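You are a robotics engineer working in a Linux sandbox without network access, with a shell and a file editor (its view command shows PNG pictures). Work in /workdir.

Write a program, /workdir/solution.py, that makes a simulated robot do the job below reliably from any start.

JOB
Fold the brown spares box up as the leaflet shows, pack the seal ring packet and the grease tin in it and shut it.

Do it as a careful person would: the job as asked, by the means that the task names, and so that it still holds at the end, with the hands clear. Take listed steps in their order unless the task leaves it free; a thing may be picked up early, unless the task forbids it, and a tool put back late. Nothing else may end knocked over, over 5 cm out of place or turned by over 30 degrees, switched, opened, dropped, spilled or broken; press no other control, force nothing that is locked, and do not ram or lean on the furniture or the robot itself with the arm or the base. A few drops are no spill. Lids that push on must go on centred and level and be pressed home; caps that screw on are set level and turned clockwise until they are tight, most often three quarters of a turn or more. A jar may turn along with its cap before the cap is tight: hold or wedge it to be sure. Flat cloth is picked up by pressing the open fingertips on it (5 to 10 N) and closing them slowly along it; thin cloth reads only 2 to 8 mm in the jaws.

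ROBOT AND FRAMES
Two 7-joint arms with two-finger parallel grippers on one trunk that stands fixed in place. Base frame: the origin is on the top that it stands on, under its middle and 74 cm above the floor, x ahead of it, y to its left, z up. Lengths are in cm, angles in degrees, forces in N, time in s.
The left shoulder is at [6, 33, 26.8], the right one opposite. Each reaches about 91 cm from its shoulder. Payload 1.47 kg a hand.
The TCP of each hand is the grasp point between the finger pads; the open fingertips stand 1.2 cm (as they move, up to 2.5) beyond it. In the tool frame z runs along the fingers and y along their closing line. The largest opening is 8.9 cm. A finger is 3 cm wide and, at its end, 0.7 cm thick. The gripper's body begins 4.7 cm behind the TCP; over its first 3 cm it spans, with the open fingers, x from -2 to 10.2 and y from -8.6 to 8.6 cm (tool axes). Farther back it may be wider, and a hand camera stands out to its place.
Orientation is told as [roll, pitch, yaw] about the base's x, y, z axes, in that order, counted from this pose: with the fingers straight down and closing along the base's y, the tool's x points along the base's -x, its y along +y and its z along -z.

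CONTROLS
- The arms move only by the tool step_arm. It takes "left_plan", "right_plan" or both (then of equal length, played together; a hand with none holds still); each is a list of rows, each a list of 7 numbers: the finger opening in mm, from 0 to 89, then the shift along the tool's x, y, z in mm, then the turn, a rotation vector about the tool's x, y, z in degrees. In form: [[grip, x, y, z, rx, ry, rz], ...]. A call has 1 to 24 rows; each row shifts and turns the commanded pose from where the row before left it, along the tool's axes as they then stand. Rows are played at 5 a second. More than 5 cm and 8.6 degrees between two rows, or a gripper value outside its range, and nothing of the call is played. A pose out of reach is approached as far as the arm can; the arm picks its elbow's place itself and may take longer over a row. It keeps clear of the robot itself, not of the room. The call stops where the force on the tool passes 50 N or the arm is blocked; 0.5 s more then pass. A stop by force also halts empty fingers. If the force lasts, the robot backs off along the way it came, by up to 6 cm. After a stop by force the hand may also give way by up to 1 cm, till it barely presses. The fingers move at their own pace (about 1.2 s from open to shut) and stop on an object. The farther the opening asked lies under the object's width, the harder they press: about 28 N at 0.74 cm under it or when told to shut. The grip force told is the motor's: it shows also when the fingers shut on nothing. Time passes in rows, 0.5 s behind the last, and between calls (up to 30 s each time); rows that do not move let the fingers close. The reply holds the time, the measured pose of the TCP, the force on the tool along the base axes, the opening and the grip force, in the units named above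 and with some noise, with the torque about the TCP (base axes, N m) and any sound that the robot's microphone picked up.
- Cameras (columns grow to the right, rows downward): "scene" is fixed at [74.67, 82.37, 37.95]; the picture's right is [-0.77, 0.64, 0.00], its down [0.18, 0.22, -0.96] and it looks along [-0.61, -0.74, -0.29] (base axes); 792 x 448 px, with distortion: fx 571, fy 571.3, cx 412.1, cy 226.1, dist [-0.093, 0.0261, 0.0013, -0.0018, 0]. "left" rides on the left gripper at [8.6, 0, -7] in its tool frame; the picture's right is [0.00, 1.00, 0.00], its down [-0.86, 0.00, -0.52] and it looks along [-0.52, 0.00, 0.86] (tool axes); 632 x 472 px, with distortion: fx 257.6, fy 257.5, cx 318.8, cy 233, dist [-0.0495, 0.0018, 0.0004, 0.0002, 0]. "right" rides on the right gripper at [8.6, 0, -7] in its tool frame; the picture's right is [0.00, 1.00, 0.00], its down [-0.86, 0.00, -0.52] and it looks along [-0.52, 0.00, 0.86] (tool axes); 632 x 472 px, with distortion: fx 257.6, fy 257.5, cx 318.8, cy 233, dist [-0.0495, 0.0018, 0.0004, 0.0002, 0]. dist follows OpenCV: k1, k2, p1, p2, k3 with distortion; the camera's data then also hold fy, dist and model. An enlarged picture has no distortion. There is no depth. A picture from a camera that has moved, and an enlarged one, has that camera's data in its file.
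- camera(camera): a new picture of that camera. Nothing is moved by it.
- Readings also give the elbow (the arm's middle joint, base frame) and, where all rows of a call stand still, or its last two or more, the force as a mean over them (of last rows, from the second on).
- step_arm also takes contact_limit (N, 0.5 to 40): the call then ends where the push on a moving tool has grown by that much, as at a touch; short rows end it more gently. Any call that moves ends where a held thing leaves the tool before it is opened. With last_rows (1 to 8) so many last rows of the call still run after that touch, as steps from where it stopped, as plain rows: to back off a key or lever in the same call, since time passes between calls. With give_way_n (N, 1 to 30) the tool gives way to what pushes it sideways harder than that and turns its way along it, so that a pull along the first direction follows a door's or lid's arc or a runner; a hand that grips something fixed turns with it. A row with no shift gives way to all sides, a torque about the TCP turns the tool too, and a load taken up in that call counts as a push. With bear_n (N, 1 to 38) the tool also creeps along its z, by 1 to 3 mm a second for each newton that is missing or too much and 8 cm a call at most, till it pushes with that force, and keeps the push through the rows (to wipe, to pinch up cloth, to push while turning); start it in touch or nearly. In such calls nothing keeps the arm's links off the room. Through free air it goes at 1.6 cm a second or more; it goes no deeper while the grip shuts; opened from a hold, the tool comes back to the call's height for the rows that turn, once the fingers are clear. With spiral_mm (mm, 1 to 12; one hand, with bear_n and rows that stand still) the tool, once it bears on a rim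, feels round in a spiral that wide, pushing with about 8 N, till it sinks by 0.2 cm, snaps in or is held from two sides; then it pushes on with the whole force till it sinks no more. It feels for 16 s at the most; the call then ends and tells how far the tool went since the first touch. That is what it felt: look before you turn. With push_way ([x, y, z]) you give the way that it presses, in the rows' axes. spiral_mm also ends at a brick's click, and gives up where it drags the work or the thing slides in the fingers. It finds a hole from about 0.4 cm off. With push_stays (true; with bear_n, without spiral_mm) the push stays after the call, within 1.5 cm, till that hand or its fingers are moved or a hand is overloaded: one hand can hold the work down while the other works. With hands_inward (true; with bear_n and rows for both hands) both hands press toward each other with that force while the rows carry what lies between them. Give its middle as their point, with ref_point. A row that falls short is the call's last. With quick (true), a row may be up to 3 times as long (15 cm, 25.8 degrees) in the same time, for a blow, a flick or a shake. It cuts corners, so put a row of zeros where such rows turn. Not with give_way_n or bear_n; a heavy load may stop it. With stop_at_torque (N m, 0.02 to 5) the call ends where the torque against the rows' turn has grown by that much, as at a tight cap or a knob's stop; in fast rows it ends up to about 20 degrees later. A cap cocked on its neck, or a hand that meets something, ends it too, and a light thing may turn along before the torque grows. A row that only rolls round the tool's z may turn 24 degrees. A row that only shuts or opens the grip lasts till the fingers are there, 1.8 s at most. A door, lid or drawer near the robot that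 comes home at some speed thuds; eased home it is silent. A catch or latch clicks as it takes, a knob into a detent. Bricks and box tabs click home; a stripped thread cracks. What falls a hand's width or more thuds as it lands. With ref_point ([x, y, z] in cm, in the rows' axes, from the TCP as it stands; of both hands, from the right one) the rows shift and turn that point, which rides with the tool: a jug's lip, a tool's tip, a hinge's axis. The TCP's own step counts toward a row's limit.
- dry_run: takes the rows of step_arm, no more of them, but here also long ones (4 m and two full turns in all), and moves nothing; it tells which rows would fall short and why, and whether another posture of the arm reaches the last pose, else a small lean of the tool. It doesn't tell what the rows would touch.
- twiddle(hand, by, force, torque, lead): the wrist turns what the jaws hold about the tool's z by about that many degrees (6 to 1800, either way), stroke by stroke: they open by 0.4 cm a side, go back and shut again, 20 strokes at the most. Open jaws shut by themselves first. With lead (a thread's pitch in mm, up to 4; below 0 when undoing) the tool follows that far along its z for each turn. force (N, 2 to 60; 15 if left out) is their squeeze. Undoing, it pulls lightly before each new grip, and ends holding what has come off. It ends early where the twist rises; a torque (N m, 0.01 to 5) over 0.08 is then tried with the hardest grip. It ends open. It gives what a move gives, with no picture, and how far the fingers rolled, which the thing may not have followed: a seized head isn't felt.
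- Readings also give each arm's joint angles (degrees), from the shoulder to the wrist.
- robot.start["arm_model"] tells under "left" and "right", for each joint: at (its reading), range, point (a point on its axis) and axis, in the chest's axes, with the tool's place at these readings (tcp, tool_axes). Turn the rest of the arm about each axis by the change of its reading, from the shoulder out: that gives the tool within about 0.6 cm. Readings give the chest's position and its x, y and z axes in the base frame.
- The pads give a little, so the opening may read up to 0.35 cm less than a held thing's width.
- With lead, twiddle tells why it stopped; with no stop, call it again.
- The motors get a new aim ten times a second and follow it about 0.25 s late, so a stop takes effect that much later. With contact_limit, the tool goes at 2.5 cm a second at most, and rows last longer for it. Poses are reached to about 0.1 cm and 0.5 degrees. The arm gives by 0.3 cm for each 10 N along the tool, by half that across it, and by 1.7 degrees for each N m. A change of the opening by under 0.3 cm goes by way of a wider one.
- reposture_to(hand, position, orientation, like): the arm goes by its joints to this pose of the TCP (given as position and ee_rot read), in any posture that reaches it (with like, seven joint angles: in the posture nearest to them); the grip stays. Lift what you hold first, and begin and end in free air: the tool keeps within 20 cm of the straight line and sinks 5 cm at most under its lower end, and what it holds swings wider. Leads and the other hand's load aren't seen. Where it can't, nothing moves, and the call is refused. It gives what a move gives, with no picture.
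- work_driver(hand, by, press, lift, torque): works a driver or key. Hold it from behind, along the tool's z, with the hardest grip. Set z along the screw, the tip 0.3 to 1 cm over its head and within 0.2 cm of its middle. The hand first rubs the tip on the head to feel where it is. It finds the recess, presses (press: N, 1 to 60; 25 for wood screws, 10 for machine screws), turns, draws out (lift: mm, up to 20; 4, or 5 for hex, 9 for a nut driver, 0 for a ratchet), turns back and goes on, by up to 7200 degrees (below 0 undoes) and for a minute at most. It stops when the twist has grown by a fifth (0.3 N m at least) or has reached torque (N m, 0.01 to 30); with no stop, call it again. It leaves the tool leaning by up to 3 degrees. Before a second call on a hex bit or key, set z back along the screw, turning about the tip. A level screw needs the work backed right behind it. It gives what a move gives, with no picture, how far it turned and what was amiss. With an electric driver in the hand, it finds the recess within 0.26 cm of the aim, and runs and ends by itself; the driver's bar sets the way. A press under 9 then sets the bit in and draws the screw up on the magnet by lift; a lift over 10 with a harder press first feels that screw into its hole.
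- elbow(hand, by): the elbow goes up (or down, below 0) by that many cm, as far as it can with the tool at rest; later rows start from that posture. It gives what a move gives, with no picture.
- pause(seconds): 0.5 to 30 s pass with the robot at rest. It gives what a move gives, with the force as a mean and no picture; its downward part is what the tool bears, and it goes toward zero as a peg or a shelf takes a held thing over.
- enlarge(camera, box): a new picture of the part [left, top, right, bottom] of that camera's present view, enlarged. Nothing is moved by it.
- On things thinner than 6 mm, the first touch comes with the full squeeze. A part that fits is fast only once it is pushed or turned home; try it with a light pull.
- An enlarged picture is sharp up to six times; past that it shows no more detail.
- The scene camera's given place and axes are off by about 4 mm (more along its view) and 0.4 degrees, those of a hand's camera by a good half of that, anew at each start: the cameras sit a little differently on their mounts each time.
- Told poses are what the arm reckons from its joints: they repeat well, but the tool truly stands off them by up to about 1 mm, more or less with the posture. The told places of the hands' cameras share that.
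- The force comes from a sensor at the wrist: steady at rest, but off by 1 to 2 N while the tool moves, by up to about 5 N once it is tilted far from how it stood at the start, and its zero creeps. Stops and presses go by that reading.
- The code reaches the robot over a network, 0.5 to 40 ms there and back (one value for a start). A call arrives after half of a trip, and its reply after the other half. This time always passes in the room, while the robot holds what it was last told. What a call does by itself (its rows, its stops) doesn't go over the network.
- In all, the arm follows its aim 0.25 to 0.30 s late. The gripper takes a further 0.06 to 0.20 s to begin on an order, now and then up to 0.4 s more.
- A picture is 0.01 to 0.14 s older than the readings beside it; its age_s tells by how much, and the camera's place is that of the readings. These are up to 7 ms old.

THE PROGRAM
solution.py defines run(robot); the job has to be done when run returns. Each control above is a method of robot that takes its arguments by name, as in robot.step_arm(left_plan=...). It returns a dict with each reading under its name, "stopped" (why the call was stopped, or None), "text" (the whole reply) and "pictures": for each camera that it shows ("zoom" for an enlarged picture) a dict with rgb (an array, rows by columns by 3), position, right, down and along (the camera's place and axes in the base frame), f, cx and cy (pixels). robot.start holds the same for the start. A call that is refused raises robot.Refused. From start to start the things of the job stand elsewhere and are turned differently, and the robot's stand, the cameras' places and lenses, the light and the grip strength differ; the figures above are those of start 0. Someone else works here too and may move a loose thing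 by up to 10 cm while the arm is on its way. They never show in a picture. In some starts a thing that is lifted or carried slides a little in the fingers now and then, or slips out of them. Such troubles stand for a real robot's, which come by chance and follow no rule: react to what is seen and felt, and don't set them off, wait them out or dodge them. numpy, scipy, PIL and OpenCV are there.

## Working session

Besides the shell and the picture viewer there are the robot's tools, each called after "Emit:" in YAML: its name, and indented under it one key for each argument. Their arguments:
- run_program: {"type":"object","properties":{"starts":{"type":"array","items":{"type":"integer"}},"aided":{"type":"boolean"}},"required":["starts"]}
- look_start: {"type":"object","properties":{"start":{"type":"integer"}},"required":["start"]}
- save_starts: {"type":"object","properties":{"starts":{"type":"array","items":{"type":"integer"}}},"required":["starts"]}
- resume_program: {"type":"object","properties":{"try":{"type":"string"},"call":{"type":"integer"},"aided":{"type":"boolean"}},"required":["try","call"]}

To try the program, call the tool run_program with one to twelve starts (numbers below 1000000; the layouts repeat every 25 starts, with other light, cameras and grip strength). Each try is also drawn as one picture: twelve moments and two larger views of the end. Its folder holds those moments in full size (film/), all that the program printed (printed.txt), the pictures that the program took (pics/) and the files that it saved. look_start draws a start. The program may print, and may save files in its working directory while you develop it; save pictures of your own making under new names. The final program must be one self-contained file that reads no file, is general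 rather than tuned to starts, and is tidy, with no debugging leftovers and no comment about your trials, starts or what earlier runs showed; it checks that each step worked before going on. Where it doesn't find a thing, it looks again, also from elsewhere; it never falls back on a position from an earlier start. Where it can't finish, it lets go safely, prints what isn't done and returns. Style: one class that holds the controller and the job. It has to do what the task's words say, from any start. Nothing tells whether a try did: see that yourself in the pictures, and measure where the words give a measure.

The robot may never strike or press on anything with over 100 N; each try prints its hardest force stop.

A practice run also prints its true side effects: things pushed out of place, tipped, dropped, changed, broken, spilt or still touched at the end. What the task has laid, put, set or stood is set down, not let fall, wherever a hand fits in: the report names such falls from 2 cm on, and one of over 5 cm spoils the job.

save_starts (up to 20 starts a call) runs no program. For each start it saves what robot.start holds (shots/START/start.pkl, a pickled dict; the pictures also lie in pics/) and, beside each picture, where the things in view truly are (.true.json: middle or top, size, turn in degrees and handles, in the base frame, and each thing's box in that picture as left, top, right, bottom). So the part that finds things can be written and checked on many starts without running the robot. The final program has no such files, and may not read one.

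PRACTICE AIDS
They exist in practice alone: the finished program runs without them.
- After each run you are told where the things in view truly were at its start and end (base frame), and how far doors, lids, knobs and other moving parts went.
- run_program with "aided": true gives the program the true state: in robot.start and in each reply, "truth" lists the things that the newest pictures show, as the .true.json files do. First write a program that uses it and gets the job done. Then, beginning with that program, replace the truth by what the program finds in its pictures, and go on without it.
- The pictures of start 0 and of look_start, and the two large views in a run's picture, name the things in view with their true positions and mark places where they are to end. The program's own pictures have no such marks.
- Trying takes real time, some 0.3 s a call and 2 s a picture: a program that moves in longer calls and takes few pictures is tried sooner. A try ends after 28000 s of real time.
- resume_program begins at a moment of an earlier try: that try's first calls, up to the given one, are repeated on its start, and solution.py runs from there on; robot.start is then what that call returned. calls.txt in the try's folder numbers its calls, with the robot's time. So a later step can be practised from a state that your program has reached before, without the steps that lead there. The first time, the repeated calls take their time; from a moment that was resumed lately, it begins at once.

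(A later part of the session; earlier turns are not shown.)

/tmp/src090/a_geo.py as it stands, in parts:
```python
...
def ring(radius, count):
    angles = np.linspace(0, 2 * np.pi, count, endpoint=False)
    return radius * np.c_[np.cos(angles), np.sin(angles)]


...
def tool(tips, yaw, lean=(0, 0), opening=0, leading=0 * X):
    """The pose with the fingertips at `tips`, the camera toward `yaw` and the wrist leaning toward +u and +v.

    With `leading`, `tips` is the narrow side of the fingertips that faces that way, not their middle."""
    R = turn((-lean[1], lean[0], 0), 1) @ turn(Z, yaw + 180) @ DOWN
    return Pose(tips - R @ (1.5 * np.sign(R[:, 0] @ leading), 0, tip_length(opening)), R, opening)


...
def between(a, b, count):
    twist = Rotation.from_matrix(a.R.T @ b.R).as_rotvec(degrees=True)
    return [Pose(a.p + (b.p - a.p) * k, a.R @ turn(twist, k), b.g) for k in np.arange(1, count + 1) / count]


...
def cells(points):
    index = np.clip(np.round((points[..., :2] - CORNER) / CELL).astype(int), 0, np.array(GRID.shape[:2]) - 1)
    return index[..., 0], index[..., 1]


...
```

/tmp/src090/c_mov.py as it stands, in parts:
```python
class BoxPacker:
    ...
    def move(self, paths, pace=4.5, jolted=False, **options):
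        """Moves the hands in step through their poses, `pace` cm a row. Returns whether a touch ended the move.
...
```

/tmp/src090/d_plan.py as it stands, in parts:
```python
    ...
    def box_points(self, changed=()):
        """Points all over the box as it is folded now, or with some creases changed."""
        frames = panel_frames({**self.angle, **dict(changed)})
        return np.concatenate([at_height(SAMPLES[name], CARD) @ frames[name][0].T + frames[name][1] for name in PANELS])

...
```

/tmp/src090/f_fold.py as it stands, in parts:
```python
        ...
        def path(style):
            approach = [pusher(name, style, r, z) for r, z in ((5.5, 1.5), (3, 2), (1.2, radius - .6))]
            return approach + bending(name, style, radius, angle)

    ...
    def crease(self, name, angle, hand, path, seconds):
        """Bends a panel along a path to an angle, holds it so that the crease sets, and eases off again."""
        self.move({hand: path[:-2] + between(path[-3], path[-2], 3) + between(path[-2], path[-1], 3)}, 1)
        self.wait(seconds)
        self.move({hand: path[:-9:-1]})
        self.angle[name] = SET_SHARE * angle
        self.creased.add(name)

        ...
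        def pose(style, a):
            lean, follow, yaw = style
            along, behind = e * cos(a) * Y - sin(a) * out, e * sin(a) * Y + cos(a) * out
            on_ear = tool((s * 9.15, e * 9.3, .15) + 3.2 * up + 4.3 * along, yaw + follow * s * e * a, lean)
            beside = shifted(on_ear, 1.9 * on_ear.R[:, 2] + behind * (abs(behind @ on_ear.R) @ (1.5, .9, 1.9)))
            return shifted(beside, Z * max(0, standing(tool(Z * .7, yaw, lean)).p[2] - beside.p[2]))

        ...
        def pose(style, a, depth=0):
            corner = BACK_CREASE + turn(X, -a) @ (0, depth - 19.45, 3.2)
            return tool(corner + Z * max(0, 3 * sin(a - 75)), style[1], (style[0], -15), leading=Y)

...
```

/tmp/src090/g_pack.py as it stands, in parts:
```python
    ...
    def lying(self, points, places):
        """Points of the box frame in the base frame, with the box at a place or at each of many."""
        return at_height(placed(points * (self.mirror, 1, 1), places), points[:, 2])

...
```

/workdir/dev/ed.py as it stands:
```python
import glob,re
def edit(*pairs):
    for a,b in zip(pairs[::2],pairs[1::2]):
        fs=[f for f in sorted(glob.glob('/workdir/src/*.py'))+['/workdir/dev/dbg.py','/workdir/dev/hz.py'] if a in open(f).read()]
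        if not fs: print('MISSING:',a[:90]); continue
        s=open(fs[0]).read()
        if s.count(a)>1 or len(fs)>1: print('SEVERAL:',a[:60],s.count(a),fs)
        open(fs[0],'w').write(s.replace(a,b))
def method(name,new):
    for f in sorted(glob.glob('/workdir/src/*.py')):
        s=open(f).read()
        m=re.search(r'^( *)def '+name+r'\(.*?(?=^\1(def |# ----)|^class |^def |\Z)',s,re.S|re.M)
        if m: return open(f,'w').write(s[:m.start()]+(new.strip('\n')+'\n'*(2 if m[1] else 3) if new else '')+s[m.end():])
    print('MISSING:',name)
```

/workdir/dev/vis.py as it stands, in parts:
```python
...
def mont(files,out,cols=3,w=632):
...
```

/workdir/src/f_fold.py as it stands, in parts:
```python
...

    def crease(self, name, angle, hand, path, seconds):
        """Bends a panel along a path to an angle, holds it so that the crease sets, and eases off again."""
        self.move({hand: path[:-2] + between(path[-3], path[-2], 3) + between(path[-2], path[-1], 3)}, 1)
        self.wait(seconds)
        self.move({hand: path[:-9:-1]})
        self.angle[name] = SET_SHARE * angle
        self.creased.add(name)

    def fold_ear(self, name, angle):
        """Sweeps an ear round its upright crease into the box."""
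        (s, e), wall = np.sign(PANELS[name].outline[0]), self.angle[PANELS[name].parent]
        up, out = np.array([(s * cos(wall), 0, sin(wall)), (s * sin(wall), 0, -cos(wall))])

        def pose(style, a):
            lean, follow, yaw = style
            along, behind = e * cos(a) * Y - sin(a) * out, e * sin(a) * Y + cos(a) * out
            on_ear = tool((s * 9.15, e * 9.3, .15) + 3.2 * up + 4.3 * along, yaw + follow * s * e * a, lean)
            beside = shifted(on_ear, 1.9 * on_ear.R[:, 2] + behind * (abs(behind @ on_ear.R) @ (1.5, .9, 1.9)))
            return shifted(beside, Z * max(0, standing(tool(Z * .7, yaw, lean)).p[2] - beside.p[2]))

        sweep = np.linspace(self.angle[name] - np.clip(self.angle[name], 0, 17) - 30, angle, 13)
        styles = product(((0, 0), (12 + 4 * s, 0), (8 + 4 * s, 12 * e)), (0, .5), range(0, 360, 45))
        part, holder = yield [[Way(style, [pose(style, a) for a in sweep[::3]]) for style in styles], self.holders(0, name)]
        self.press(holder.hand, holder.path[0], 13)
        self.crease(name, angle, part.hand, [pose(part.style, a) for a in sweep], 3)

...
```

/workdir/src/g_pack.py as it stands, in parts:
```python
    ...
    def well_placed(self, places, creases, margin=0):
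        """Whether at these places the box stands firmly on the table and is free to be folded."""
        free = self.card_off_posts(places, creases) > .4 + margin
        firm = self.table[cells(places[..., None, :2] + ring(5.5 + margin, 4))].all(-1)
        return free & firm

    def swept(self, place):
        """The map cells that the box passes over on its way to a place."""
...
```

Emit:
resume_program:
  try: "090_start190"
  call: 183
  aided: true

```text
start 190: the program ran to its end; ended at 317 s after 12 calls; force stops 0; side effects: spares is still touched; spares left front ear is still touched; picture: runs/094_start190/film.png
truly, at the start (base frame, cm): brown spares box middle [11.2, -15.7, 0.2], turned 2.0 degrees; seal ring packet middle [18.9, -43.7, 0.9], turned 54.0 degrees; brown spares box inside top [11.2, -15.5, 0.3], turned 2.0 degrees; grease tin middle [7.6, -53.0, 0.9], turned 102.0 degrees; brown spares box right back ear middle [22.5, -3.0, 0.2], turned to 0.0 degrees (shut 90.0, open 0.0); brown spares box right side middle [23.0, -15.2, 0.2], turned to 0.0 degrees (shut 90.0, open 0.0); brown spares box right lid wing middle [21.0, 9.2, 0.2], turned to 0.0 degrees (shut 90.0, open 0.0); brown spares box right front ear middle [23.5, -27.5, 0.2], turned to -0.0 degrees (shut 90.0, open 0.0); brown spares box back wall middle [10.7, -3.4, 0.2], turned to -0.0 degrees (shut 90.0, open 0.0); brown spares box lid middle [10.2, 8.4, 0.2], turned to 0.0 degrees (shut 90.0, open 0.0)
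truly, at the end (base frame, cm): brown spares box middle [21.0, -6.1, 0.2], turned -18.0 degrees; seal ring packet middle [18.9, -43.7, 0.9], turned 54.0 degrees; brown spares box inside top [21.0, -5.9, 0.3], turned -18.0 degrees; brown spares box left front ear middle [11.0, -9.9, 3.0], turned to 153.0 degrees (shut 90.0, open 0.0); brown spares box right side middle [29.9, -9.0, 2.8], turned to 84.9 degrees (shut 90.0, open 0.0); brown spares box left side middle [11.9, -3.1, 2.8], turned to 81.0 degrees (shut 90.0, open 0.0); brown spares box front wall middle [17.1, -17.8, 0.2], turned to 0.2 degrees (shut 90.0, open 0.0); brown spares box back wall middle [24.8, 5.6, 0.2], turned to 0.1 degrees (shut 90.0, open 0.0); brown spares box wall top middle [16.2, -20.7, 0.2], turned to 0.2 degrees (shut 90.0, open 0.0); brown spares box right back ear middle [34.1, 2.4, 2.7], turned to -9.9 degrees (shut 90.0, open 0.0); brown spares box inner wall middle [15.3, -23.5, 0.2], turned to -0.0 degrees (shut 90.0, open 0.0); brown spares box left back ear middle [15.2, 8.6, 2.7], turned to -9.4 degrees (shut 90.0, open 0.0); brown spares box lid middle [28.4, 16.8, 0.2], turned to -0.1 degrees (shut 90.0, open 0.0); brown spares box right lid wing middle [38.8, 13.8, 0.2], turned to 0.2 degrees (shut 90.0, open 0.0); brown spares box left lid wing middle [18.3, 20.5, 0.2], turned to 0.3 degrees (shut 90.0, open 0.0); brown spares box lid flap middle [31.9, 27.6, 0.2], turned to 0.1 degrees (shut 90.0, open 0.0)
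truly, parts that move: brown spares box right back ear turns from 90 (shut) to 0 (open) degrees: 0 at the start, -9.9 to 0 on the way, -9.9 at the end; brown spares box right side turns from 90 (shut) to 0 (open) degrees: 0 at the start, 0 to 84.9 on the way, 84.9 at the end; brown spares box right lid wing turns from 90 (shut) to 0 (open) degrees: 0 at the start, 0 to 0.2 on the way, 0.2 at the end; brown spares box right front ear turns from 90 (shut) to 0 (open) degrees: -0 at the start, -0 to -0 on the way, -0 at the end; brown spares box back wall turns from 90 (shut) to 0 (open) degrees: -0 at the start, -0 to 0.1 on the way, 0.1 at the end; brown spares box lid turns from 90 (shut) to 0 (open) degrees: 0 at the start, -0.1 to 0 on the way, -0.1 at the end; brown spares box left front ear turns from 90 (shut) to 0 (open) degrees: -9.4 at the start, -9.4 to 153 on the way, 153 at the end; brown spares box left side turns from 90 (shut) to 0 (open) degrees: 84.5 at the start, 81 to 92 on the way, 81 at the end
((np.float64(8.0), 0), 0, 180) [-0.4 -0.9 -0.6]
-15 [-0.2  0.3  0.7] [-0.8  0.3 11.9] [20.9, -6.1, 0.2] -18.0 -9.4 84.5
0 [-0.9  0.5  0.7] [-0.8  0.5 11.9] [20.9, -6.1, 0.2] -18.0 1.9 84.7
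16 [-0.9  0.6  0.8] [-0.8  0.6 11.8] [20.9, -6.1, 0.2] -18.0 13.4 87.3
31 [-1.  -0.   0.5] [-0.8  0.6 11.9] [20.9, -6.1, 0.2] -18.0 24.6 91.9
46 [-0.8  0.4  0.5] [-0.9  0.4 11.9] [20.9, -6.1, 0.2] -18.0 39.9 92.0
62 [-0.8  0.2  0.4] [-0.8  0.3 11.9] [20.9, -6.1, 0.2] -18.0 59.9 91.6
77 [-0.1 -0.3  0.4] [-0.8  0.5 11.8] [20.9, -6.1, 0.2] -18.0 80.1 90.9
92 [-0.2 -0.8  0.7] [-0.7  0.5 11.8] [20.9, -6.1, 0.2] -18.0 102.5 90.4
107 [-0.6 -0.5  0.9] [-0.8  0.6 11.8] [20.9, -6.1, 0.2] -18.0 113.0 89.2
122 [-0.  -0.3  1.4] [-0.8  0.5 11.9] [20.9, -6.1, 0.2] -18.0 123.8 86.9
138 [0.2 0.1 0.9] [-0.7  0.6 11.9] [21.0, -6.1, 0.2] -18.0 137.8 83.8
153 [-0.2  0.3  0.8] [-0.8  0.7 11.8] [21.0, -6.1, 0.2] -18.0 153.0 81.0
```

```bash
cd /workdir; cat > /tmp/e.py <<'EOF'
exec(open('dev/ed.py').read())
edit("""            on_ear = tool((s * 9.15, e * 9.3, .15) + 3.2 * up + 4.3 * along, yaw + follow * s * e * a, lean)
""","""            lever = np.interp(a, (40, 80), (5.3, 4.3))  # pushed nearer to its crease at first, the ear tips the side over
            on_ear = tool((s * 9.15, e * 9.3, .15) + 3.2 * up + lever * along, yaw + follow * s * e * a, lean)
""",
"""[pose(part.style, a) for a in sweep], 3)""","""[pose(part.style, a) for a in sweep], 3, contact_limit=5)""",
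"""    def crease(self, name, angle, hand, path, seconds):""","""    def crease(self, name, angle, hand, path, seconds, **options):""",
"""        self.move({hand: path[:-2] + between(path[-3], path[-2], 3) + between(path[-2], path[-1], 3)}, 1)
""","""        if self.move({hand: path[:-2] + between(path[-3], path[-2], 3) + between(path[-2], path[-1], 3)}, 1, **options):
            raise RuntimeError('the card jams')
""")
EOF
python3 /tmp/e.py; awk 'length>125' src/*.py; cat dev/flow.py; for r in 081_start115 081_start107 077_start90 071_start40 065_start15 069_start32; do echo $r $(grep -E "^  room.*->" runs/$r/log.txt | sed 's/  room//' | tr -s ' ' | tr '\n' ';'); done
```

```text
import sys; sys.path.insert(0,'/workdir/dev')
from hz import *
def fetch(b,n,act,out):
    for _ in range(3):
        b.map_room([n]); pr,parts=b.plan(next(act()))
        if b.cramped(n,pr):
            pr,parts=b.plan(next(b.draw_out(n)))
            if not parts: break
            out.append('{%s%.1f}'%(n[0],pr)); d=b.world(parts[0].path[1]).p-b.world(parts[0].path[0]).p; b.items[n]=b.items[n]+.85*d
        else: break
    return pr,parts
for k in map(int,sys.argv[1:]):
    b=make(k); print(b.leaflet); b.leaflet+=eval(os.environ.get("SH","0")); b.bare=b.table&(b.clutter==0)&(length(GRID-(45,34))>7 if b.mirror<0 else True)&~covered([placed(LEAFLET_FOOT,b.leaflet)]); out=['%d@%.0f,%.0f,%.0f:'%(k,*b.place)]; t=time.time()
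    for i,s in enumerate(b.steps()[1:-2]):
        if i!=11:
            b.map_room([s.item]); r=fetch(b,s.item,s.action,out)[0] if s.item else b.plan(next(s.action()))[0]; ok=b.well_placed(b.place,s.creases)
            if s.creases and (r<ENOUGH or not ok):
                p=b.better_place(s,r if ok else -9)
                if p is not None:
                    swept=b.swept(p)
                    for n in ITEMS:
                        if not b.clear_of(swept,n):
                            pr,parts=fetch(b,n,partial(b.carry,n,partial(b.parking,n,swept)),out); out.append('<%s%.1f>'%(n[0],pr))
                            if parts and parts[0].style is not None: b.items[n]=b.in_base_frame(parts[0].style); out[-1]+='(%.0f,%.0f)'%tuple(b.items[n][:2])
                    b.map_room(); out.append('[%.0f,%.0f,%.0f;%.1f]'%(*p,b.plan(next((b.slide if i else b.drag)(p)))[0]))
                    ins={n:b.in_box_frame(b.items[n]) for n in b.packed}; b.place=p; b.items.update({n:b.in_base_frame(v) for n,v in ins.items()})
                    b.map_room([s.item]); r=b.plan(next(s.action()))[0]
                elif not ok: out.append('ILL')
            out.append('RSsEeBbQFLK_WGgfpth'[i]+('%.1f'%r if r<1.5 else ''))
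        advance(b,i)
    print(*out,'%.0fs'%(time.time()-t),flush=True)
081_start115 -9.0 -> [20.8 -6. 0. ] 2.8 1s; 0.8 -> [ 20.8 -6. -18. ] 2.8 4s; -9.0 -> [20.8 -6. -6. ] 2.8 2s; -9.0 -> [20.8 -6. -6. ] 2.7 2s; -9.0 -> [20.8 -6. 0. ] 2.4 1s; -0.3 -> [ 20.8 0. -12. ] 2.2 4s;
081_start107 -9.0 -> [24.5 -6. 0. ] 2.8 3s; 0.6 -> [23. -6. 12.] 2.2 3s; -9.0 -> [24.5 -6. 0. ] 2.8 1s;
077_start90 -9.0 -> [20.8 -6. 0. ] 2.8 2s; 0.3 -> [ 20.8 -6. -24. ] 2.8 9s; -9.0 -> [20.8 -9. 6. ] 2.8 7s; -9.0 -> [ 20.8 -6. -12. ] 2.5 3s; -1.1 -> [20.8 -6. 0. ] 2.9 1s;
071_start40 -9.0 -> [20.8 -6. 0. ] 2.8 2s; 0.5 -> [ 20.8 -6. -18. ] 2.8 2s; -9.0 -> [19.2 -6. -6. ] 2.7 2s;
065_start15 -9.0 -> [20.8 -6. 0. ] 2.4 2s; -0.0 -> [20.8 0. 0. ] 2.5 10s; -9.0 -> [20. -6. 0.] 2.7 1s; 0.1 -> [20.8 -6. -6. ] 2.1 2s;
069_start32 -9.0 -> [24.5 -6. 0. ] 2.8 2s; -6.6 -> [ 25.2 -6. -12. ] 2.8 1s;
```

```bash
cd /workdir; python3 dev/flow.py 15 7 | grep @ & sleep 3; cat > /tmp/e.py <<'EOF'
exec(open('dev/ed.py').read())
edit("""        firm = self.table[cells(places[..., None, :2] + ring(5.5 + margin, 4))].all(-1)
        return free & firm
""","""        firm = self.table[cells(places[..., None, :2] + ring(5.5 + margin, 4))].all(-1)
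        weight = self.lying(self.box_points().mean(0, keepdims=True), places)[..., :2]
        return free & firm & self.table[cells(weight + ring(4 + margin, 4))].all(-1)
""")
EOF
python3 /tmp/e.py; python3 dev/flow.py 15 7 | grep @ | sed 's/^/NEW /'; wait
```

```text
15@11,-16,2: [20,-6,0;-0.5] R S s [20,-3,0;2.8] E e B b Q F1.4 L [20,-6,-6;2.8] K W G g f {s2.8} p t [19,-3,-12;2.8] h 50s
7@13,16,2: <s0.5>(-9,-22) <g2.2>(22,-37) [20,-6,0;-0.9] R S s [20,-6,-18;2.8] E e B b Q [20,-6,6;2.8] F L [20,-6,0;2.8] K W G g f {s2.0} {s1.3} p t [20,-9,-12;2.8] h 58s
NEW 15@11,-16,2: [20,-6,0;-0.5] R S s [20,-3,0;2.8] E e B b Q F1.4 L [20,-6,-6;2.8] K W G g f {s2.8} p t [20,-6,-12;2.8] h 50s
NEW 7@13,16,2: <s0.5>(-9,-22) <g2.2>(22,-37) [20,-6,0;-0.9] R S s [18,0,6;2.8] E0.5 e B b Q [20,-6,24;2.8] F L [20,-6,0;2.8] K W G g f {s2.6} {s0.0} p t [20,-9,-12;2.8] h0.6 79s
```

```bash
cd /workdir; sed -i 's/weight + ring(4 + margin, 4)/weight + ring(2.8 + margin, 4)/' src/g_pack.py; sed -n '/def well_placed/,/def swept/p' src/g_pack.py; bash dev/mk final; python3 - <<'EOF'
import sys,glob,re; sys.path.insert(0,'dev'); import vis
fs=[]
for d in sorted(glob.glob('runs/090_start*')):
    if '190' in d: continue
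    p=sorted(glob.glob(d+'/pics/*.png'),key=lambda f:int(re.findall(r'(\d+)_[a-z]+\.png',f)[0])); fs.append(p[-1])
vis.mont(fs,'/tmp/a.png',4,420)
EOF
```

```text
    def well_placed(self, places, creases, margin=0):
        """Whether at these places the box stands firmly on the table and is free to be folded."""
        free = self.card_off_posts(places, creases) > .4 + margin
        firm = self.table[cells(places[..., None, :2] + ring(5.5 + margin, 4))].all(-1)
        weight = self.lying(self.box_points().mean(0, keepdims=True), places)[..., :2]
        return free & firm & self.table[cells(weight + ring(2.8 + margin, 4))].all(-1)

    def swept(self, place):
```

View /tmp/a.png

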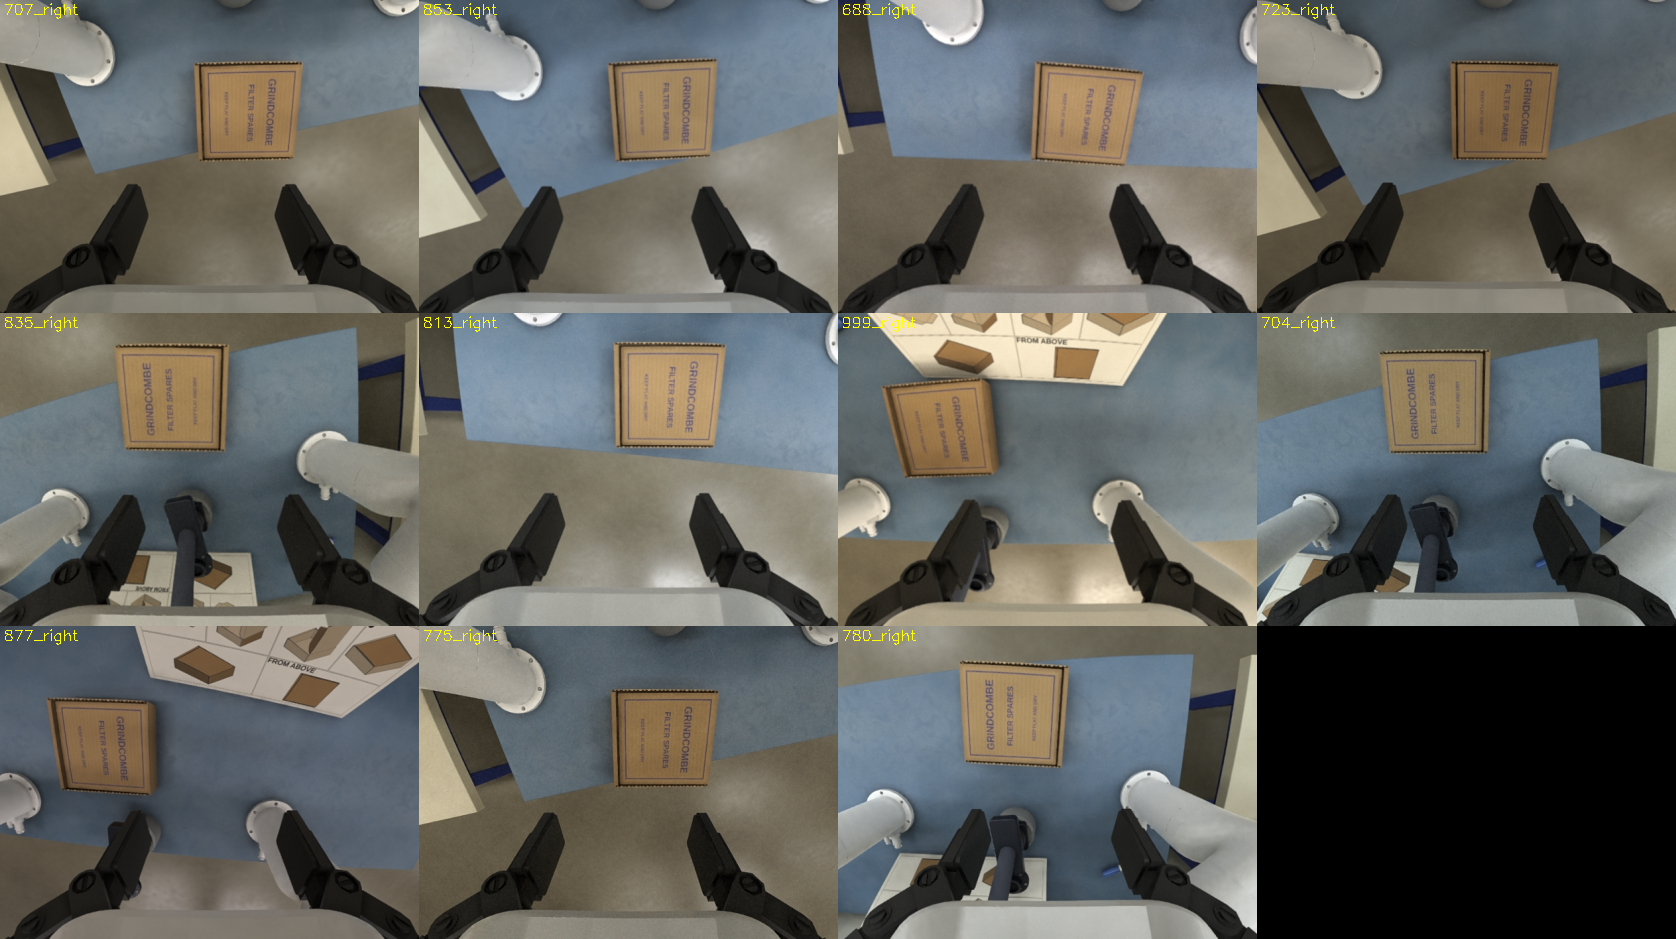

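Emit:
run_program:
  starts: [215,240,195,197,198,180,184,188,193,199,178,189]
  aided: false

```text
start 215: the program ran to its end; ended at 1469 s after 838 calls; force stops 0; side effects: none; picture: runs/095_start215/film.png
truly, at the start (base frame, cm): brown spares box middle [11.2, -15.7, 0.2], turned 2.0 degrees; seal ring packet middle [18.9, -43.7, 0.9], turned 54.0 degrees; brown spares box inside top [11.2, -15.5, 0.3], turned 2.0 degrees; grease tin middle [7.6, -53.0, 0.9], turned 102.0 degrees; brown spares box right back ear middle [22.5, -3.0, 0.2], turned to 0.0 degrees (shut 90.0, open 0.0); brown spares box right side middle [23.0, -15.2, 0.2], turned to 0.0 degrees (shut 90.0, open 0.0); brown spares box right lid wing middle [21.0, 9.2, 0.2], turned to 0.0 degrees (shut 90.0, open 0.0); brown spares box right front ear middle [23.5, -27.5, 0.2], turned to -0.0 degrees (shut 90.0, open 0.0); brown spares box back wall middle [10.7, -3.4, 0.2], turned to -0.0 degrees (shut 90.0, open 0.0); brown spares box lid middle [10.2, 8.4, 0.2], turned to 0.0 degrees (shut 90.0, open 0.0)
truly, at the end (base frame, cm): brown spares box inside top [20.8, -5.9, 0.3], turned -13.0 degrees; brown spares box wall top middle [18.7, -15.1, 5.5], turned to 80.7 degrees (shut 90.0, open 0.0); brown spares box lid middle [20.9, -5.4, 5.3], turned to 92.9 degrees (shut 90.0, open 0.0); brown spares box lid flap middle [18.9, -14.3, 3.0], turned to 87.0 degrees (shut 90.0, open 0.0); brown spares box inner wall middle [18.8, -14.8, 3.0], turned to 98.5 degrees (shut 90.0, open 0.0); brown spares box front wall middle [18.6, -15.5, 2.8], turned to 89.5 degrees (shut 90.0, open 0.0); brown spares box right lid wing middle [29.4, -7.6, 3.2], turned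 to 89.8 degrees (shut 90.0, open 0.0); brown spares box right side middle [29.7, -8.1, 2.8], turned to 89.7 degrees (shut 90.0, open 0.0); brown spares box left lid wing middle [12.6, -3.8, 3.2], turned to 95.3 degrees (shut 90.0, open 0.0); brown spares box left side middle [11.9, -4.0, 2.8], turned to 89.5 degrees (shut 90.0, open 0.0); brown spares box back wall middle [23.0, 3.5, 2.8], turned to 88.0 degrees (shut 90.0, open 0.0)
truly, parts that move: brown spares box right back ear turns from 90 (shut) to 0 (open) degrees: 0 at the start, -12.6 to 166.6 on the way, 92.6 at the end; brown spares box right side turns from 90 (shut) to 0 (open) degrees: 0 at the start, 0 to 140.7 on the way, 89.7 at the end; brown spares box right lid wing turns from 90 (shut) to 0 (open) degrees: 0 at the start, 0 to 161.6 on the way, 89.8 at the end; brown spares box right front ear turns from 90 (shut) to 0 (open) degrees: -0 at the start, -12.6 to 151.8 on the way, 89.6 at the end; brown spares box back wall turns from 90 (shut) to 0 (open) degrees: -0 at the start, -2.3 to 90.6 on the way, 88 at the end; brown spares box lid turns from 90 (shut) to 0 (open) degrees: 0 at the start, -3 to 92.9 on the way, 92.9 at the end; brown spares box lid flap turns from 90 (shut) to 0 (open) degrees: 0 at the start, 0 to 131.2 on the way, 87 at the end; brown spares box front wall turns from 90 (shut) to 0 (open) degrees: -0 at the start, -0.1 to 90.5 on the way, 89.5 at the end
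The box is folded, packed and shut.

start 240: the program ran to its end; ended at 1294 s after 722 calls; force stops 0; side effects: none; picture: runs/095_start240/film.png
truly, at the start (base frame, cm): brown spares box middle [11.2, -15.7, 0.2], turned 2.0 degrees; seal ring packet middle [18.9, -43.7, 0.9], turned 54.0 degrees; brown spares box inside top [11.2, -15.5, 0.3], turned 2.0 degrees; grease tin middle [7.6, -53.0, 0.9], turned 102.0 degrees; brown spares box right back ear middle [22.5, -3.0, 0.2], turned to 0.0 degrees (shut 90.0, open 0.0); marker pen middle [-25.0, -64.0, 0.9], turned 110.0 degrees; brown spares box right side middle [23.0, -15.2, 0.2], turned to 0.0 degrees (shut 90.0, open 0.0); brown spares box right lid wing middle [21.0, 9.2, 0.2], turned to 0.0 degrees (shut 90.0, open 0.0)
truly, at the end (base frame, cm): brown spares box inside top [20.1, -8.9, 0.3], turned -12.0 degrees; brown spares box wall top middle [18.1, -18.2, 5.5], turned to 80.7 degrees (shut 90.0, open 0.0); brown spares box right lid wing middle [28.6, -10.6, 3.0], turned to 90.0 degrees (shut 90.0, open 0.0); brown spares box right side middle [29.0, -11.0, 2.8], turned to 89.8 degrees (shut 90.0, open 0.0); brown spares box lid middle [20.2, -8.4, 5.1], turned to 93.9 degrees (shut 90.0, open 0.0); brown spares box inner wall middle [18.2, -17.9, 3.0], turned to 98.4 degrees (shut 90.0, open 0.0); brown spares box front wall middle [18.0, -18.6, 2.8], turned to 89.5 degrees (shut 90.0, open 0.0); brown spares box lid flap middle [18.3, -17.4, 2.6], turned to 86.0 degrees (shut 90.0, open 0.0); brown spares box back wall middle [22.1, 0.4, 2.8], turned to 88.0 degrees (shut 90.0, open 0.0); brown spares box right back ear middle [28.1, -1.4, 2.8], turned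 to 92.1 degrees (shut 90.0, open 0.0); brown spares box left lid wing middle [11.8, -6.9, 3.0], turned to 93.6 degrees (shut 90.0, open 0.0); brown spares box left side middle [11.1, -7.2, 2.8], turned to 89.7 degrees (shut 90.0, open 0.0)
truly, parts that move: brown spares box right back ear turns from 90 (shut) to 0 (open) degrees: 0 at the start, -25.4 to 166.6 on the way, 92.1 at the end; brown spares box right side turns from 90 (shut) to 0 (open) degrees: 0 at the start, 0 to 145.5 on the way, 89.8 at the end; brown spares box right lid wing turns from 90 (shut) to 0 (open) degrees: 0 at the start, 0 to 161.8 on the way, 90 at the end; brown spares box lid flap turns from 90 (shut) to 0 (open) degrees: 0 at the start, 0 to 132.6 on the way, 86 at the end; brown spares box lid turns from 90 (shut) to 0 (open) degrees: 0 at the start, -3 to 93.9 on the way, 93.9 at the end; brown spares box right front ear turns from 90 (shut) to 0 (open) degrees: -0 at the start, -25.5 to 149.1 on the way, 89.6 at the end; brown spares box front wall turns from 90 (shut) to 0 (open) degrees: -0 at the start, -0 to 90.5 on the way, 89.5 at the end; brown spares box wall top turns from 90 (shut) to 0 (open) degrees: -0 at the start, -0 to 97.2 on the way, 80.7 at the end
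The box is folded, packed and shut.

start 195: the program ran to its end; ended at 1125 s after 646 calls; force stops 0; side effects: none; picture: runs/095_start195/film.png
truly, at the start (base frame, cm): brown spares box middle [19.4, -10.0, 0.2], turned -2.0 degrees; seal ring packet middle [18.4, -51.5, 0.9], turned 145.0 degrees; brown spares box inside top [19.4, -9.9, 0.3], turned -2.0 degrees; grease tin middle [25.7, -36.9, 0.9], turned 155.0 degrees; brown spares box right back ear middle [31.7, 1.8, 0.2], turned to 0.0 degrees (shut 90.0, open 0.0); brown spares box right side middle [31.2, -10.5, 0.2], turned to 0.0 degrees (shut 90.0, open 0.0); brown spares box right lid wing middle [31.1, 14.0, 0.2], turned to 0.0 degrees (shut 90.0, open 0.0); brown spares box back wall middle [19.9, 2.3, 0.2], turned to -0.0 degrees (shut 90.0, open 0.0); brown spares box right front ear middle [30.8, -22.7, 0.2], turned to -0.0 degrees (shut 90.0, open 0.0); brown spares box lid middle [20.3, 14.1, 0.2], turned to 0.0 degrees (shut 90.0, open 0.0); brown spares box front wall middle [19.0, -22.4, 0.2], turned to -0.0 degrees (shut 90.0, open 0.0); brown spares box wall top middle [18.9, -25.3, 0.2], turned to -0.0 degrees (shut 90.0, open 0.0); parts bin middle [-19.0, -91.0, 6.3], turned 90.0 degrees; marker pen middle [-15.0, -54.0, 0.9], turned 110.0 degrees; brown spares box left back ear middle [8.1, 2.6, 0.2], turned to 0.0 degrees (shut 90.0, open 0.0); brown spares box left side middle [7.6, -9.6, 0.2], turned to 0.0 degrees (shut 90.0, open 0.0)
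truly, at the end (base frame, cm): brown spares box inside top [24.7, -6.1, 0.3], turned -18.0 degrees; brown spares box wall top middle [21.7, -15.1, 5.5], turned to 81.6 degrees (shut 90.0, open 0.0); brown spares box lid middle [24.8, -5.6, 5.4], turned to 92.3 degrees (shut 90.0, open 0.0); brown spares box left lid wing middle [16.4, -3.2, 3.3], turned to 89.7 degrees (shut 90.0, open 0.0); brown spares box left side middle [15.9, -3.4, 2.8], turned to 89.6 degrees (shut 90.0, open 0.0); brown spares box lid flap middle [22.0, -14.3, 3.2], turned to 87.5 degrees (shut 90.0, open 0.0); brown spares box inner wall middle [21.9, -14.8, 2.9], turned to 97.5 degrees (shut 90.0, open 0.0); brown spares box front wall middle [21.6, -15.4, 2.8], turned to 89.5 degrees (shut 90.0, open 0.0); brown spares box back wall middle [27.6, 3.1, 2.8], turned to 87.9 degrees (shut 90.0, open 0.0); brown spares box right lid wing middle [32.8, -8.5, 3.3], turned to 95.4 degrees (shut 90.0, open 0.0); brown spares box right side middle [33.3, -9.0, 2.8], turned to 89.8 degrees (shut 90.0, open 0.0); leaflet middle [-20.7, -9.1, 13.3], turned 92.0 degrees
truly, parts that move: brown spares box right back ear turns from 90 (shut) to 0 (open) degrees: 0 at the start, -23.3 to 161.1 on the way, 92.1 at the end; brown spares box right side turns from 90 (shut) to 0 (open) degrees: 0 at the start, 0 to 144.7 on the way, 89.8 at the end; brown spares box right lid wing turns from 90 (shut) to 0 (open) degrees: 0 at the start, 0 to 161.9 on the way, 95.4 at the end; brown spares box back wall turns from 90 (shut) to 0 (open) degrees: -0 at the start, -2.2 to 90.6 on the way, 87.9 at the end; brown spares box right front ear turns from 90 (shut) to 0 (open) degrees: -0 at the start, -23.3 to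 151.8 on the way, 89.6 at the end; brown spares box lid turns from 90 (shut) to 0 (open) degrees: 0 at the start, -3 to 92.3 on the way, 92.3 at the end; brown spares box front wall turns from 90 (shut) to 0 (open) degrees: -0 at the start, -0 to 90.6 on the way, 89.5 at the end; brown spares box wall top turns from 90 (shut) to 0 (open) degrees: -0 at the start, -0 to 97.3 on the way, 81.6 at the end
The box is folded, packed and shut.

start 197: the program ran to its end; ended at 1227 s after 710 calls; force stops 0; side effects: none; picture: runs/095_start197/film.png
truly, at the start (base frame, cm): brown spares box middle [19.3, 12.2, 0.2], turned -4.0 degrees; seal ring packet middle [29.7, -17.1, 0.9], turned -14.0 degrees; brown spares box inside top [19.3, 12.4, 0.3], turned -4.0 degrees; grease tin middle [9.2, -14.9, 0.9], turned 76.0 degrees; brown spares box right front ear middle [30.1, -0.9, 0.2], turned to -0.0 degrees (shut 90.0, open 0.0); brown spares box right back ear middle [32.0, 23.5, 0.2], turned to 0.0 degrees (shut 90.0, open 0.0); brown spares box right side middle [31.1, 11.3, 0.2], turned to 0.0 degrees (shut 90.0, open 0.0); brown spares box right lid wing middle [32.0, 35.8, 0.2], turned to 0.0 degrees (shut 90.0, open 0.0); brown spares box inner wall middle [17.9, -6.0, 0.2], turned to -0.0 degrees (shut 90.0, open 0.0); brown spares box wall top middle [18.1, -3.1, 0.2], turned to -0.0 degrees (shut 90.0, open 0.0); brown spares box front wall middle [18.3, -0.1, 0.2], turned to -0.0 degrees (shut 90.0, open 0.0); brown spares box back wall middle [20.3, 24.5, 0.2], turned to -0.0 degrees (shut 90.0, open 0.0); brown spares box lid middle [21.2, 36.3, 0.2], turned to 0.0 degrees (shut 90.0, open 0.0)
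truly, at the end (base frame, cm): brown spares box inside top [26.2, -6.0, 0.3], turned -13.0 degrees; brown spares box wall top middle [24.2, -15.3, 5.5], turned to 80.6 degrees (shut 90.0, open 0.0); brown spares box lid middle [26.3, -5.5, 5.2], turned to 93.6 degrees (shut 90.0, open 0.0); brown spares box inner wall middle [24.3, -15.0, 3.0], turned to 98.5 degrees (shut 90.0, open 0.0); brown spares box lid flap middle [24.3, -14.5, 2.7], turned to 86.3 degrees (shut 90.0, open 0.0); brown spares box front wall middle [24.1, -15.7, 2.8], turned to 89.5 degrees (shut 90.0, open 0.0); brown spares box left lid wing middle [17.9, -4.0, 3.1], turned to 93.8 degrees (shut 90.0, open 0.0); brown spares box left side middle [17.3, -4.2, 2.8], turned to 89.6 degrees (shut 90.0, open 0.0); brown spares box right lid wing middle [34.8, -7.7, 3.1], turned to 89.9 degrees (shut 90.0, open 0.0); brown spares box right side middle [35.1, -8.2, 2.8], turned to 89.9 degrees (shut 90.0, open 0.0); brown spares box back wall middle [28.3, 3.3, 2.8], turned to 88.0 degrees (shut 90.0, open 0.0)
truly, parts that move: brown spares box right front ear turns from 90 (shut) to 0 (open) degrees: -0 at the start, -23.6 to 151.5 on the way, 89.6 at the end; brown spares box right back ear turns from 90 (shut) to 0 (open) degrees: 0 at the start, -23.5 to 162.4 on the way, 92 at the end; brown spares box right side turns from 90 (shut) to 0 (open) degrees: 0 at the start, 0 to 144.8 on the way, 89.9 at the end; brown spares box right lid wing turns from 90 (shut) to 0 (open) degrees: 0 at the start, 0 to 161.1 on the way, 89.9 at the end; brown spares box inner wall turns from 90 (shut) to 0 (open) degrees: -0 at the start, -0 to 109.1 on the way, 98.5 at the end; brown spares box wall top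 turns from 90 (shut) to 0 (open) degrees: -0 at the start, -0 to 93.1 on the way, 80.6 at the end; brown spares box front wall turns from 90 (shut) to 0 (open) degrees: -0 at the start, -0 to 90.5 on the way, 89.5 at the end; brown spares box back wall turns from 90 (shut) to 0 (open) degrees: -0 at the start, -2.2 to 90.7 on the way, 88 at the end
The box is folded, packed and shut.

start 198: the program ran to its end; ended at 1208 s after 684 calls; force stops 0; side effects: none; picture: runs/095_start198/film.png
truly, at the start (base frame, cm): brown spares box middle [24.1, 10.0, 0.2], turned 1.0 degrees; seal ring packet middle [11.0, -23.3, 0.9], turned -178.0 degrees; brown spares box inside top [24.1, 10.2, 0.3], turned 1.0 degrees; grease tin middle [8.5, -10.2, 0.9], turned 38.0 degrees; brown spares box right side middle [35.9, 10.3, 0.2], turned to 0.0 degrees (shut 90.0, open 0.0); brown spares box right back ear middle [35.6, 22.5, 0.2], turned to 0.0 degrees (shut 90.0, open 0.0); brown spares box right front ear middle [36.1, -2.0, 0.2], turned to -0.0 degrees (shut 90.0, open 0.0); brown spares box inner wall middle [24.5, -8.2, 0.2], turned to -0.0 degrees (shut 90.0, open 0.0); brown spares box back wall middle [23.8, 22.4, 0.2], turned to -0.0 degrees (shut 90.0, open 0.0); brown spares box wall top middle [24.4, -5.3, 0.2], turned to -0.0 degrees (shut 90.0, open 0.0); brown spares box front wall middle [24.3, -2.3, 0.2], turned to -0.0 degrees (shut 90.0, open 0.0); brown spares box right lid wing middle [34.4, 34.7, 0.2], turned to 0.0 degrees (shut 90.0, open 0.0); brown spares box left side middle [12.3, 9.8, 0.2], turned to 0.0 degrees (shut 90.0, open 0.0); brown spares box lid middle [23.6, 34.2, 0.2], turned to 0.0 degrees (shut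 90.0, open 0.0); brown spares box left back ear middle [12.0, 22.0, 0.2], turned to 0.0 degrees (shut 90.0, open 0.0); brown spares box left front ear middle [12.5, -2.5, 0.2], turned to -0.0 degrees (shut 90.0, open 0.0)
truly, at the end (base frame, cm): brown spares box middle [24.7, -6.1, 0.2], turned -18.0 degrees; brown spares box inside top [24.8, -5.9, 0.3], turned -18.0 degrees; brown spares box wall top middle [21.8, -15.0, 5.5], turned to 81.3 degrees (shut 90.0, open 0.0); brown spares box lid middle [25.0, -5.4, 5.1], turned to 94.2 degrees (shut 90.0, open 0.0); brown spares box left lid wing middle [16.8, -3.0, 3.0], turned to 94.9 degrees (shut 90.0, open 0.0); brown spares box left side middle [16.0, -3.2, 2.8], turned to 89.7 degrees (shut 90.0, open 0.0); brown spares box inner wall middle [21.9, -14.6, 2.9], turned to 97.8 degrees (shut 90.0, open 0.0); brown spares box front wall middle [21.7, -15.3, 2.8], turned to 89.5 degrees (shut 90.0, open 0.0); brown spares box lid flap middle [22.0, -14.2, 2.6], turned to 85.6 degrees (shut 90.0, open 0.0); brown spares box back wall middle [27.8, 3.2, 2.8], turned to 87.9 degrees (shut 90.0, open 0.0); brown spares box right front ear middle [27.7, -16.9, 2.8], turned to 89.6 degrees (shut 90.0, open 0.0); brown spares box right lid wing middle [33.1, -8.5, 3.0], turned to 89.7 degrees (shut 90.0, open 0.0); brown spares box right side middle [33.4, -9.0, 2.8], turned to 89.6 degrees (shut 90.0, open 0.0)
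truly, parts that move: brown spares box right side turns from 90 (shut) to 0 (open) degrees: 0 at the start, 0 to 143 on the way, 89.6 at the end; brown spares box right back ear turns from 90 (shut) to 0 (open) degrees: 0 at the start, -18.5 to 158.8 on the way, 90 at the end; brown spares box right front ear turns from 90 (shut) to 0 (open) degrees: -0 at the start, -18.6 to 150.5 on the way, 89.6 at the end; brown spares box inner wall turns from 90 (shut) to 0 (open) degrees: -0 at the start, -0 to 109.1 on the way, 97.8 at the end; brown spares box back wall turns from 90 (shut) to 0 (open) degrees: -0 at the start, -0.3 to 90.6 on the way, 87.9 at the end; brown spares box wall top turns from 90 (shut) to 0 (open) degrees: -0 at the start, -0 to 97.1 on the way, 81.3 at the end; brown spares box front wall turns from 90 (shut) to 0 (open) degrees: -0 at the start, -0 to 90.6 on the way, 89.5 at the end; brown spares box right lid wing turns from 90 (shut) to 0 (open) degrees: 0 at the start, 0 to 160.4 on the way, 89.7 at the end
The box is folded, packed and shut.

start 180: the program ran to its end; ended at 1550 s after 850 calls; force stops 0; side effects: none; picture: runs/095_start180/film.png
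truly, at the start (base frame, cm): brown spares box middle [15.9, -1.7, 0.2], turned -175.0 degrees; seal ring packet middle [17.2, 27.0, 0.9], turned 19.0 degrees; brown spares box inside top [15.9, -1.8, 0.3], turned -175.0 degrees; grease tin middle [28.0, 26.2, 0.9], turned -17.0 degrees; leaflet middle [42.9, -25.5, 13.3], turned -99.0 degrees; brown spares box left side middle [27.6, -0.7, 0.2], turned to 0.0 degrees (shut 90.0, open 0.0); brown spares box left front ear middle [26.6, 11.5, 0.2], turned to -0.0 degrees (shut 90.0, open 0.0); brown spares box left back ear middle [28.6, -12.9, 0.2], turned to 0.0 degrees (shut 90.0, open 0.0); marker pen middle [45.0, 34.0, 0.9], turned -70.0 degrees; parts bin middle [49.0, 71.0, 6.3], turned -90.0 degrees; brown spares box left lid wing middle [28.6, -25.2, 0.2], turned to 0.0 degrees (shut 90.0, open 0.0); brown spares box front wall middle [14.8, 10.6, 0.2], turned to -0.0 degrees (shut 90.0, open 0.0); brown spares box back wall middle [16.9, -14.0, 0.2], turned to -0.0 degrees (shut 90.0, open 0.0); brown spares box wall top middle [14.6, 13.6, 0.2], turned to -0.0 degrees (shut 90.0, open 0.0)
truly, at the end (base frame, cm): brown spares box wall top middle [19.1, 18.6, 5.5], turned to 80.9 degrees (shut 90.0, open 0.0); brown spares box lid middle [20.3, 8.6, 5.3], turned to 93.0 degrees (shut 90.0, open 0.0); brown spares box lid flap middle [19.2, 17.8, 3.0], turned to 86.9 degrees (shut 90.0, open 0.0); brown spares box inner wall middle [19.1, 18.2, 3.0], turned to 98.3 degrees (shut 90.0, open 0.0); brown spares box front wall middle [19.0, 18.9, 2.8], turned to 89.5 degrees (shut 90.0, open 0.0); brown spares box right lid wing middle [11.6, 7.9, 3.2], turned to 90.2 degrees (shut 90.0, open 0.0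); brown spares box right side middle [11.1, 8.2, 2.8], turned to 89.6 degrees (shut 90.0, open 0.0); brown spares box left lid wing middle [28.7, 9.9, 3.2], turned to 95.0 degrees (shut 90.0, open 0.0); brown spares box back wall middle [21.3, -0.4, 2.8], turned to 87.9 degrees (shut 90.0, open 0.0); brown spares box left side middle [29.3, 10.4, 2.8], turned to 89.8 degrees (shut 90.0, open 0.0); leaflet middle [42.9, -25.5, 13.3], turned -99.0 degrees; marker pen middle [45.0, 34.0, 0.9], turned -70.0 degrees
truly, parts that move: brown spares box left side turns from 90 (shut) to 0 (open) degrees: 0 at the start, 0 to 145.8 on the way, 89.8 at the end; brown spares box left front ear turns from 90 (shut) to 0 (open) degrees: -0 at the start, -26.4 to 151.2 on the way, 89.6 at the end; brown spares box left back ear turns from 90 (shut) to 0 (open) degrees: 0 at the start, -26.4 to 166.1 on the way, 92.1 at the end; brown spares box left lid wing turns from 90 (shut) to 0 (open) degrees: 0 at the start, 0 to 161.2 on the way, 95 at the end; brown spares box front wall turns from 90 (shut) to 0 (open) degrees: -0 at the start, -0 to 90.5 on the way, 89.5 at the end; brown spares box back wall turns from 90 (shut) to 0 (open) degrees: -0 at the start, -2.5 to 90.6 on the way, 87.9 at the end; brown spares box wall top turns from 90 (shut) to 0 (open) degrees: -0 at the start, -0.1 to 97.2 on the way, 80.9 at the end; brown spares box inner wall turns from 90 (shut) to 0 (open) degrees: -0 at the start, -0 to 108.7 on the way, 98.3 at the end
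The box is folded, packed and shut.

start 184: the program ran to its end; ended at 1376 s after 781 calls; force stops 0; side effects: none; picture: runs/095_start184/film.png
truly, at the start (base frame, cm): brown spares box middle [21.0, -11.8, 0.2], turned -174.0 degrees; seal ring packet middle [3.9, 12.1, 0.9], turned 53.0 degrees; brown spares box inside top [21.0, -11.9, 0.3], turned -174.0 degrees; grease tin middle [15.0, 18.3, 0.9], turned -152.0 degrees; leaflet middle [47.5, -8.3, 13.3], turned -89.0 degrees; brown spares box left back ear middle [34.0, -22.8, 0.2], turned to 0.0 degrees (shut 90.0, open 0.0); brown spares box left side middle [32.8, -10.6, 0.2], turned to 0.0 degrees (shut 90.0, open 0.0); marker pen middle [45.0, 34.0, 0.9], turned -70.0 degrees; brown spares box left lid wing middle [34.3, -35.0, 0.2], turned to 0.0 degrees (shut 90.0, open 0.0); brown spares box left front ear middle [31.5, 1.6, 0.2], turned to -0.0 degrees (shut 90.0, open 0.0); brown spares box back wall middle [22.3, -24.0, 0.2], turned to -0.0 degrees (shut 90.0, open 0.0); brown spares box lid middle [23.5, -35.8, 0.2], turned to 0.0 degrees (shut 90.0, open 0.0); brown spares box front wall middle [19.8, 0.5, 0.2], turned to -0.0 degrees (shut 90.0, open 0.0); brown spares box wall top middle [19.5, 3.5, 0.2], turned to -0.0 degrees (shut 90.0, open 0.0); brown spares box inner wall middle [19.2, 6.4, 0.2], turned to -0.0 degrees (shut 90.0, open 0.0); brown spares box right back ear middle [10.5, -25.2, 0.2], turned to 0.0 degrees (shut 90.0, open 0.0)
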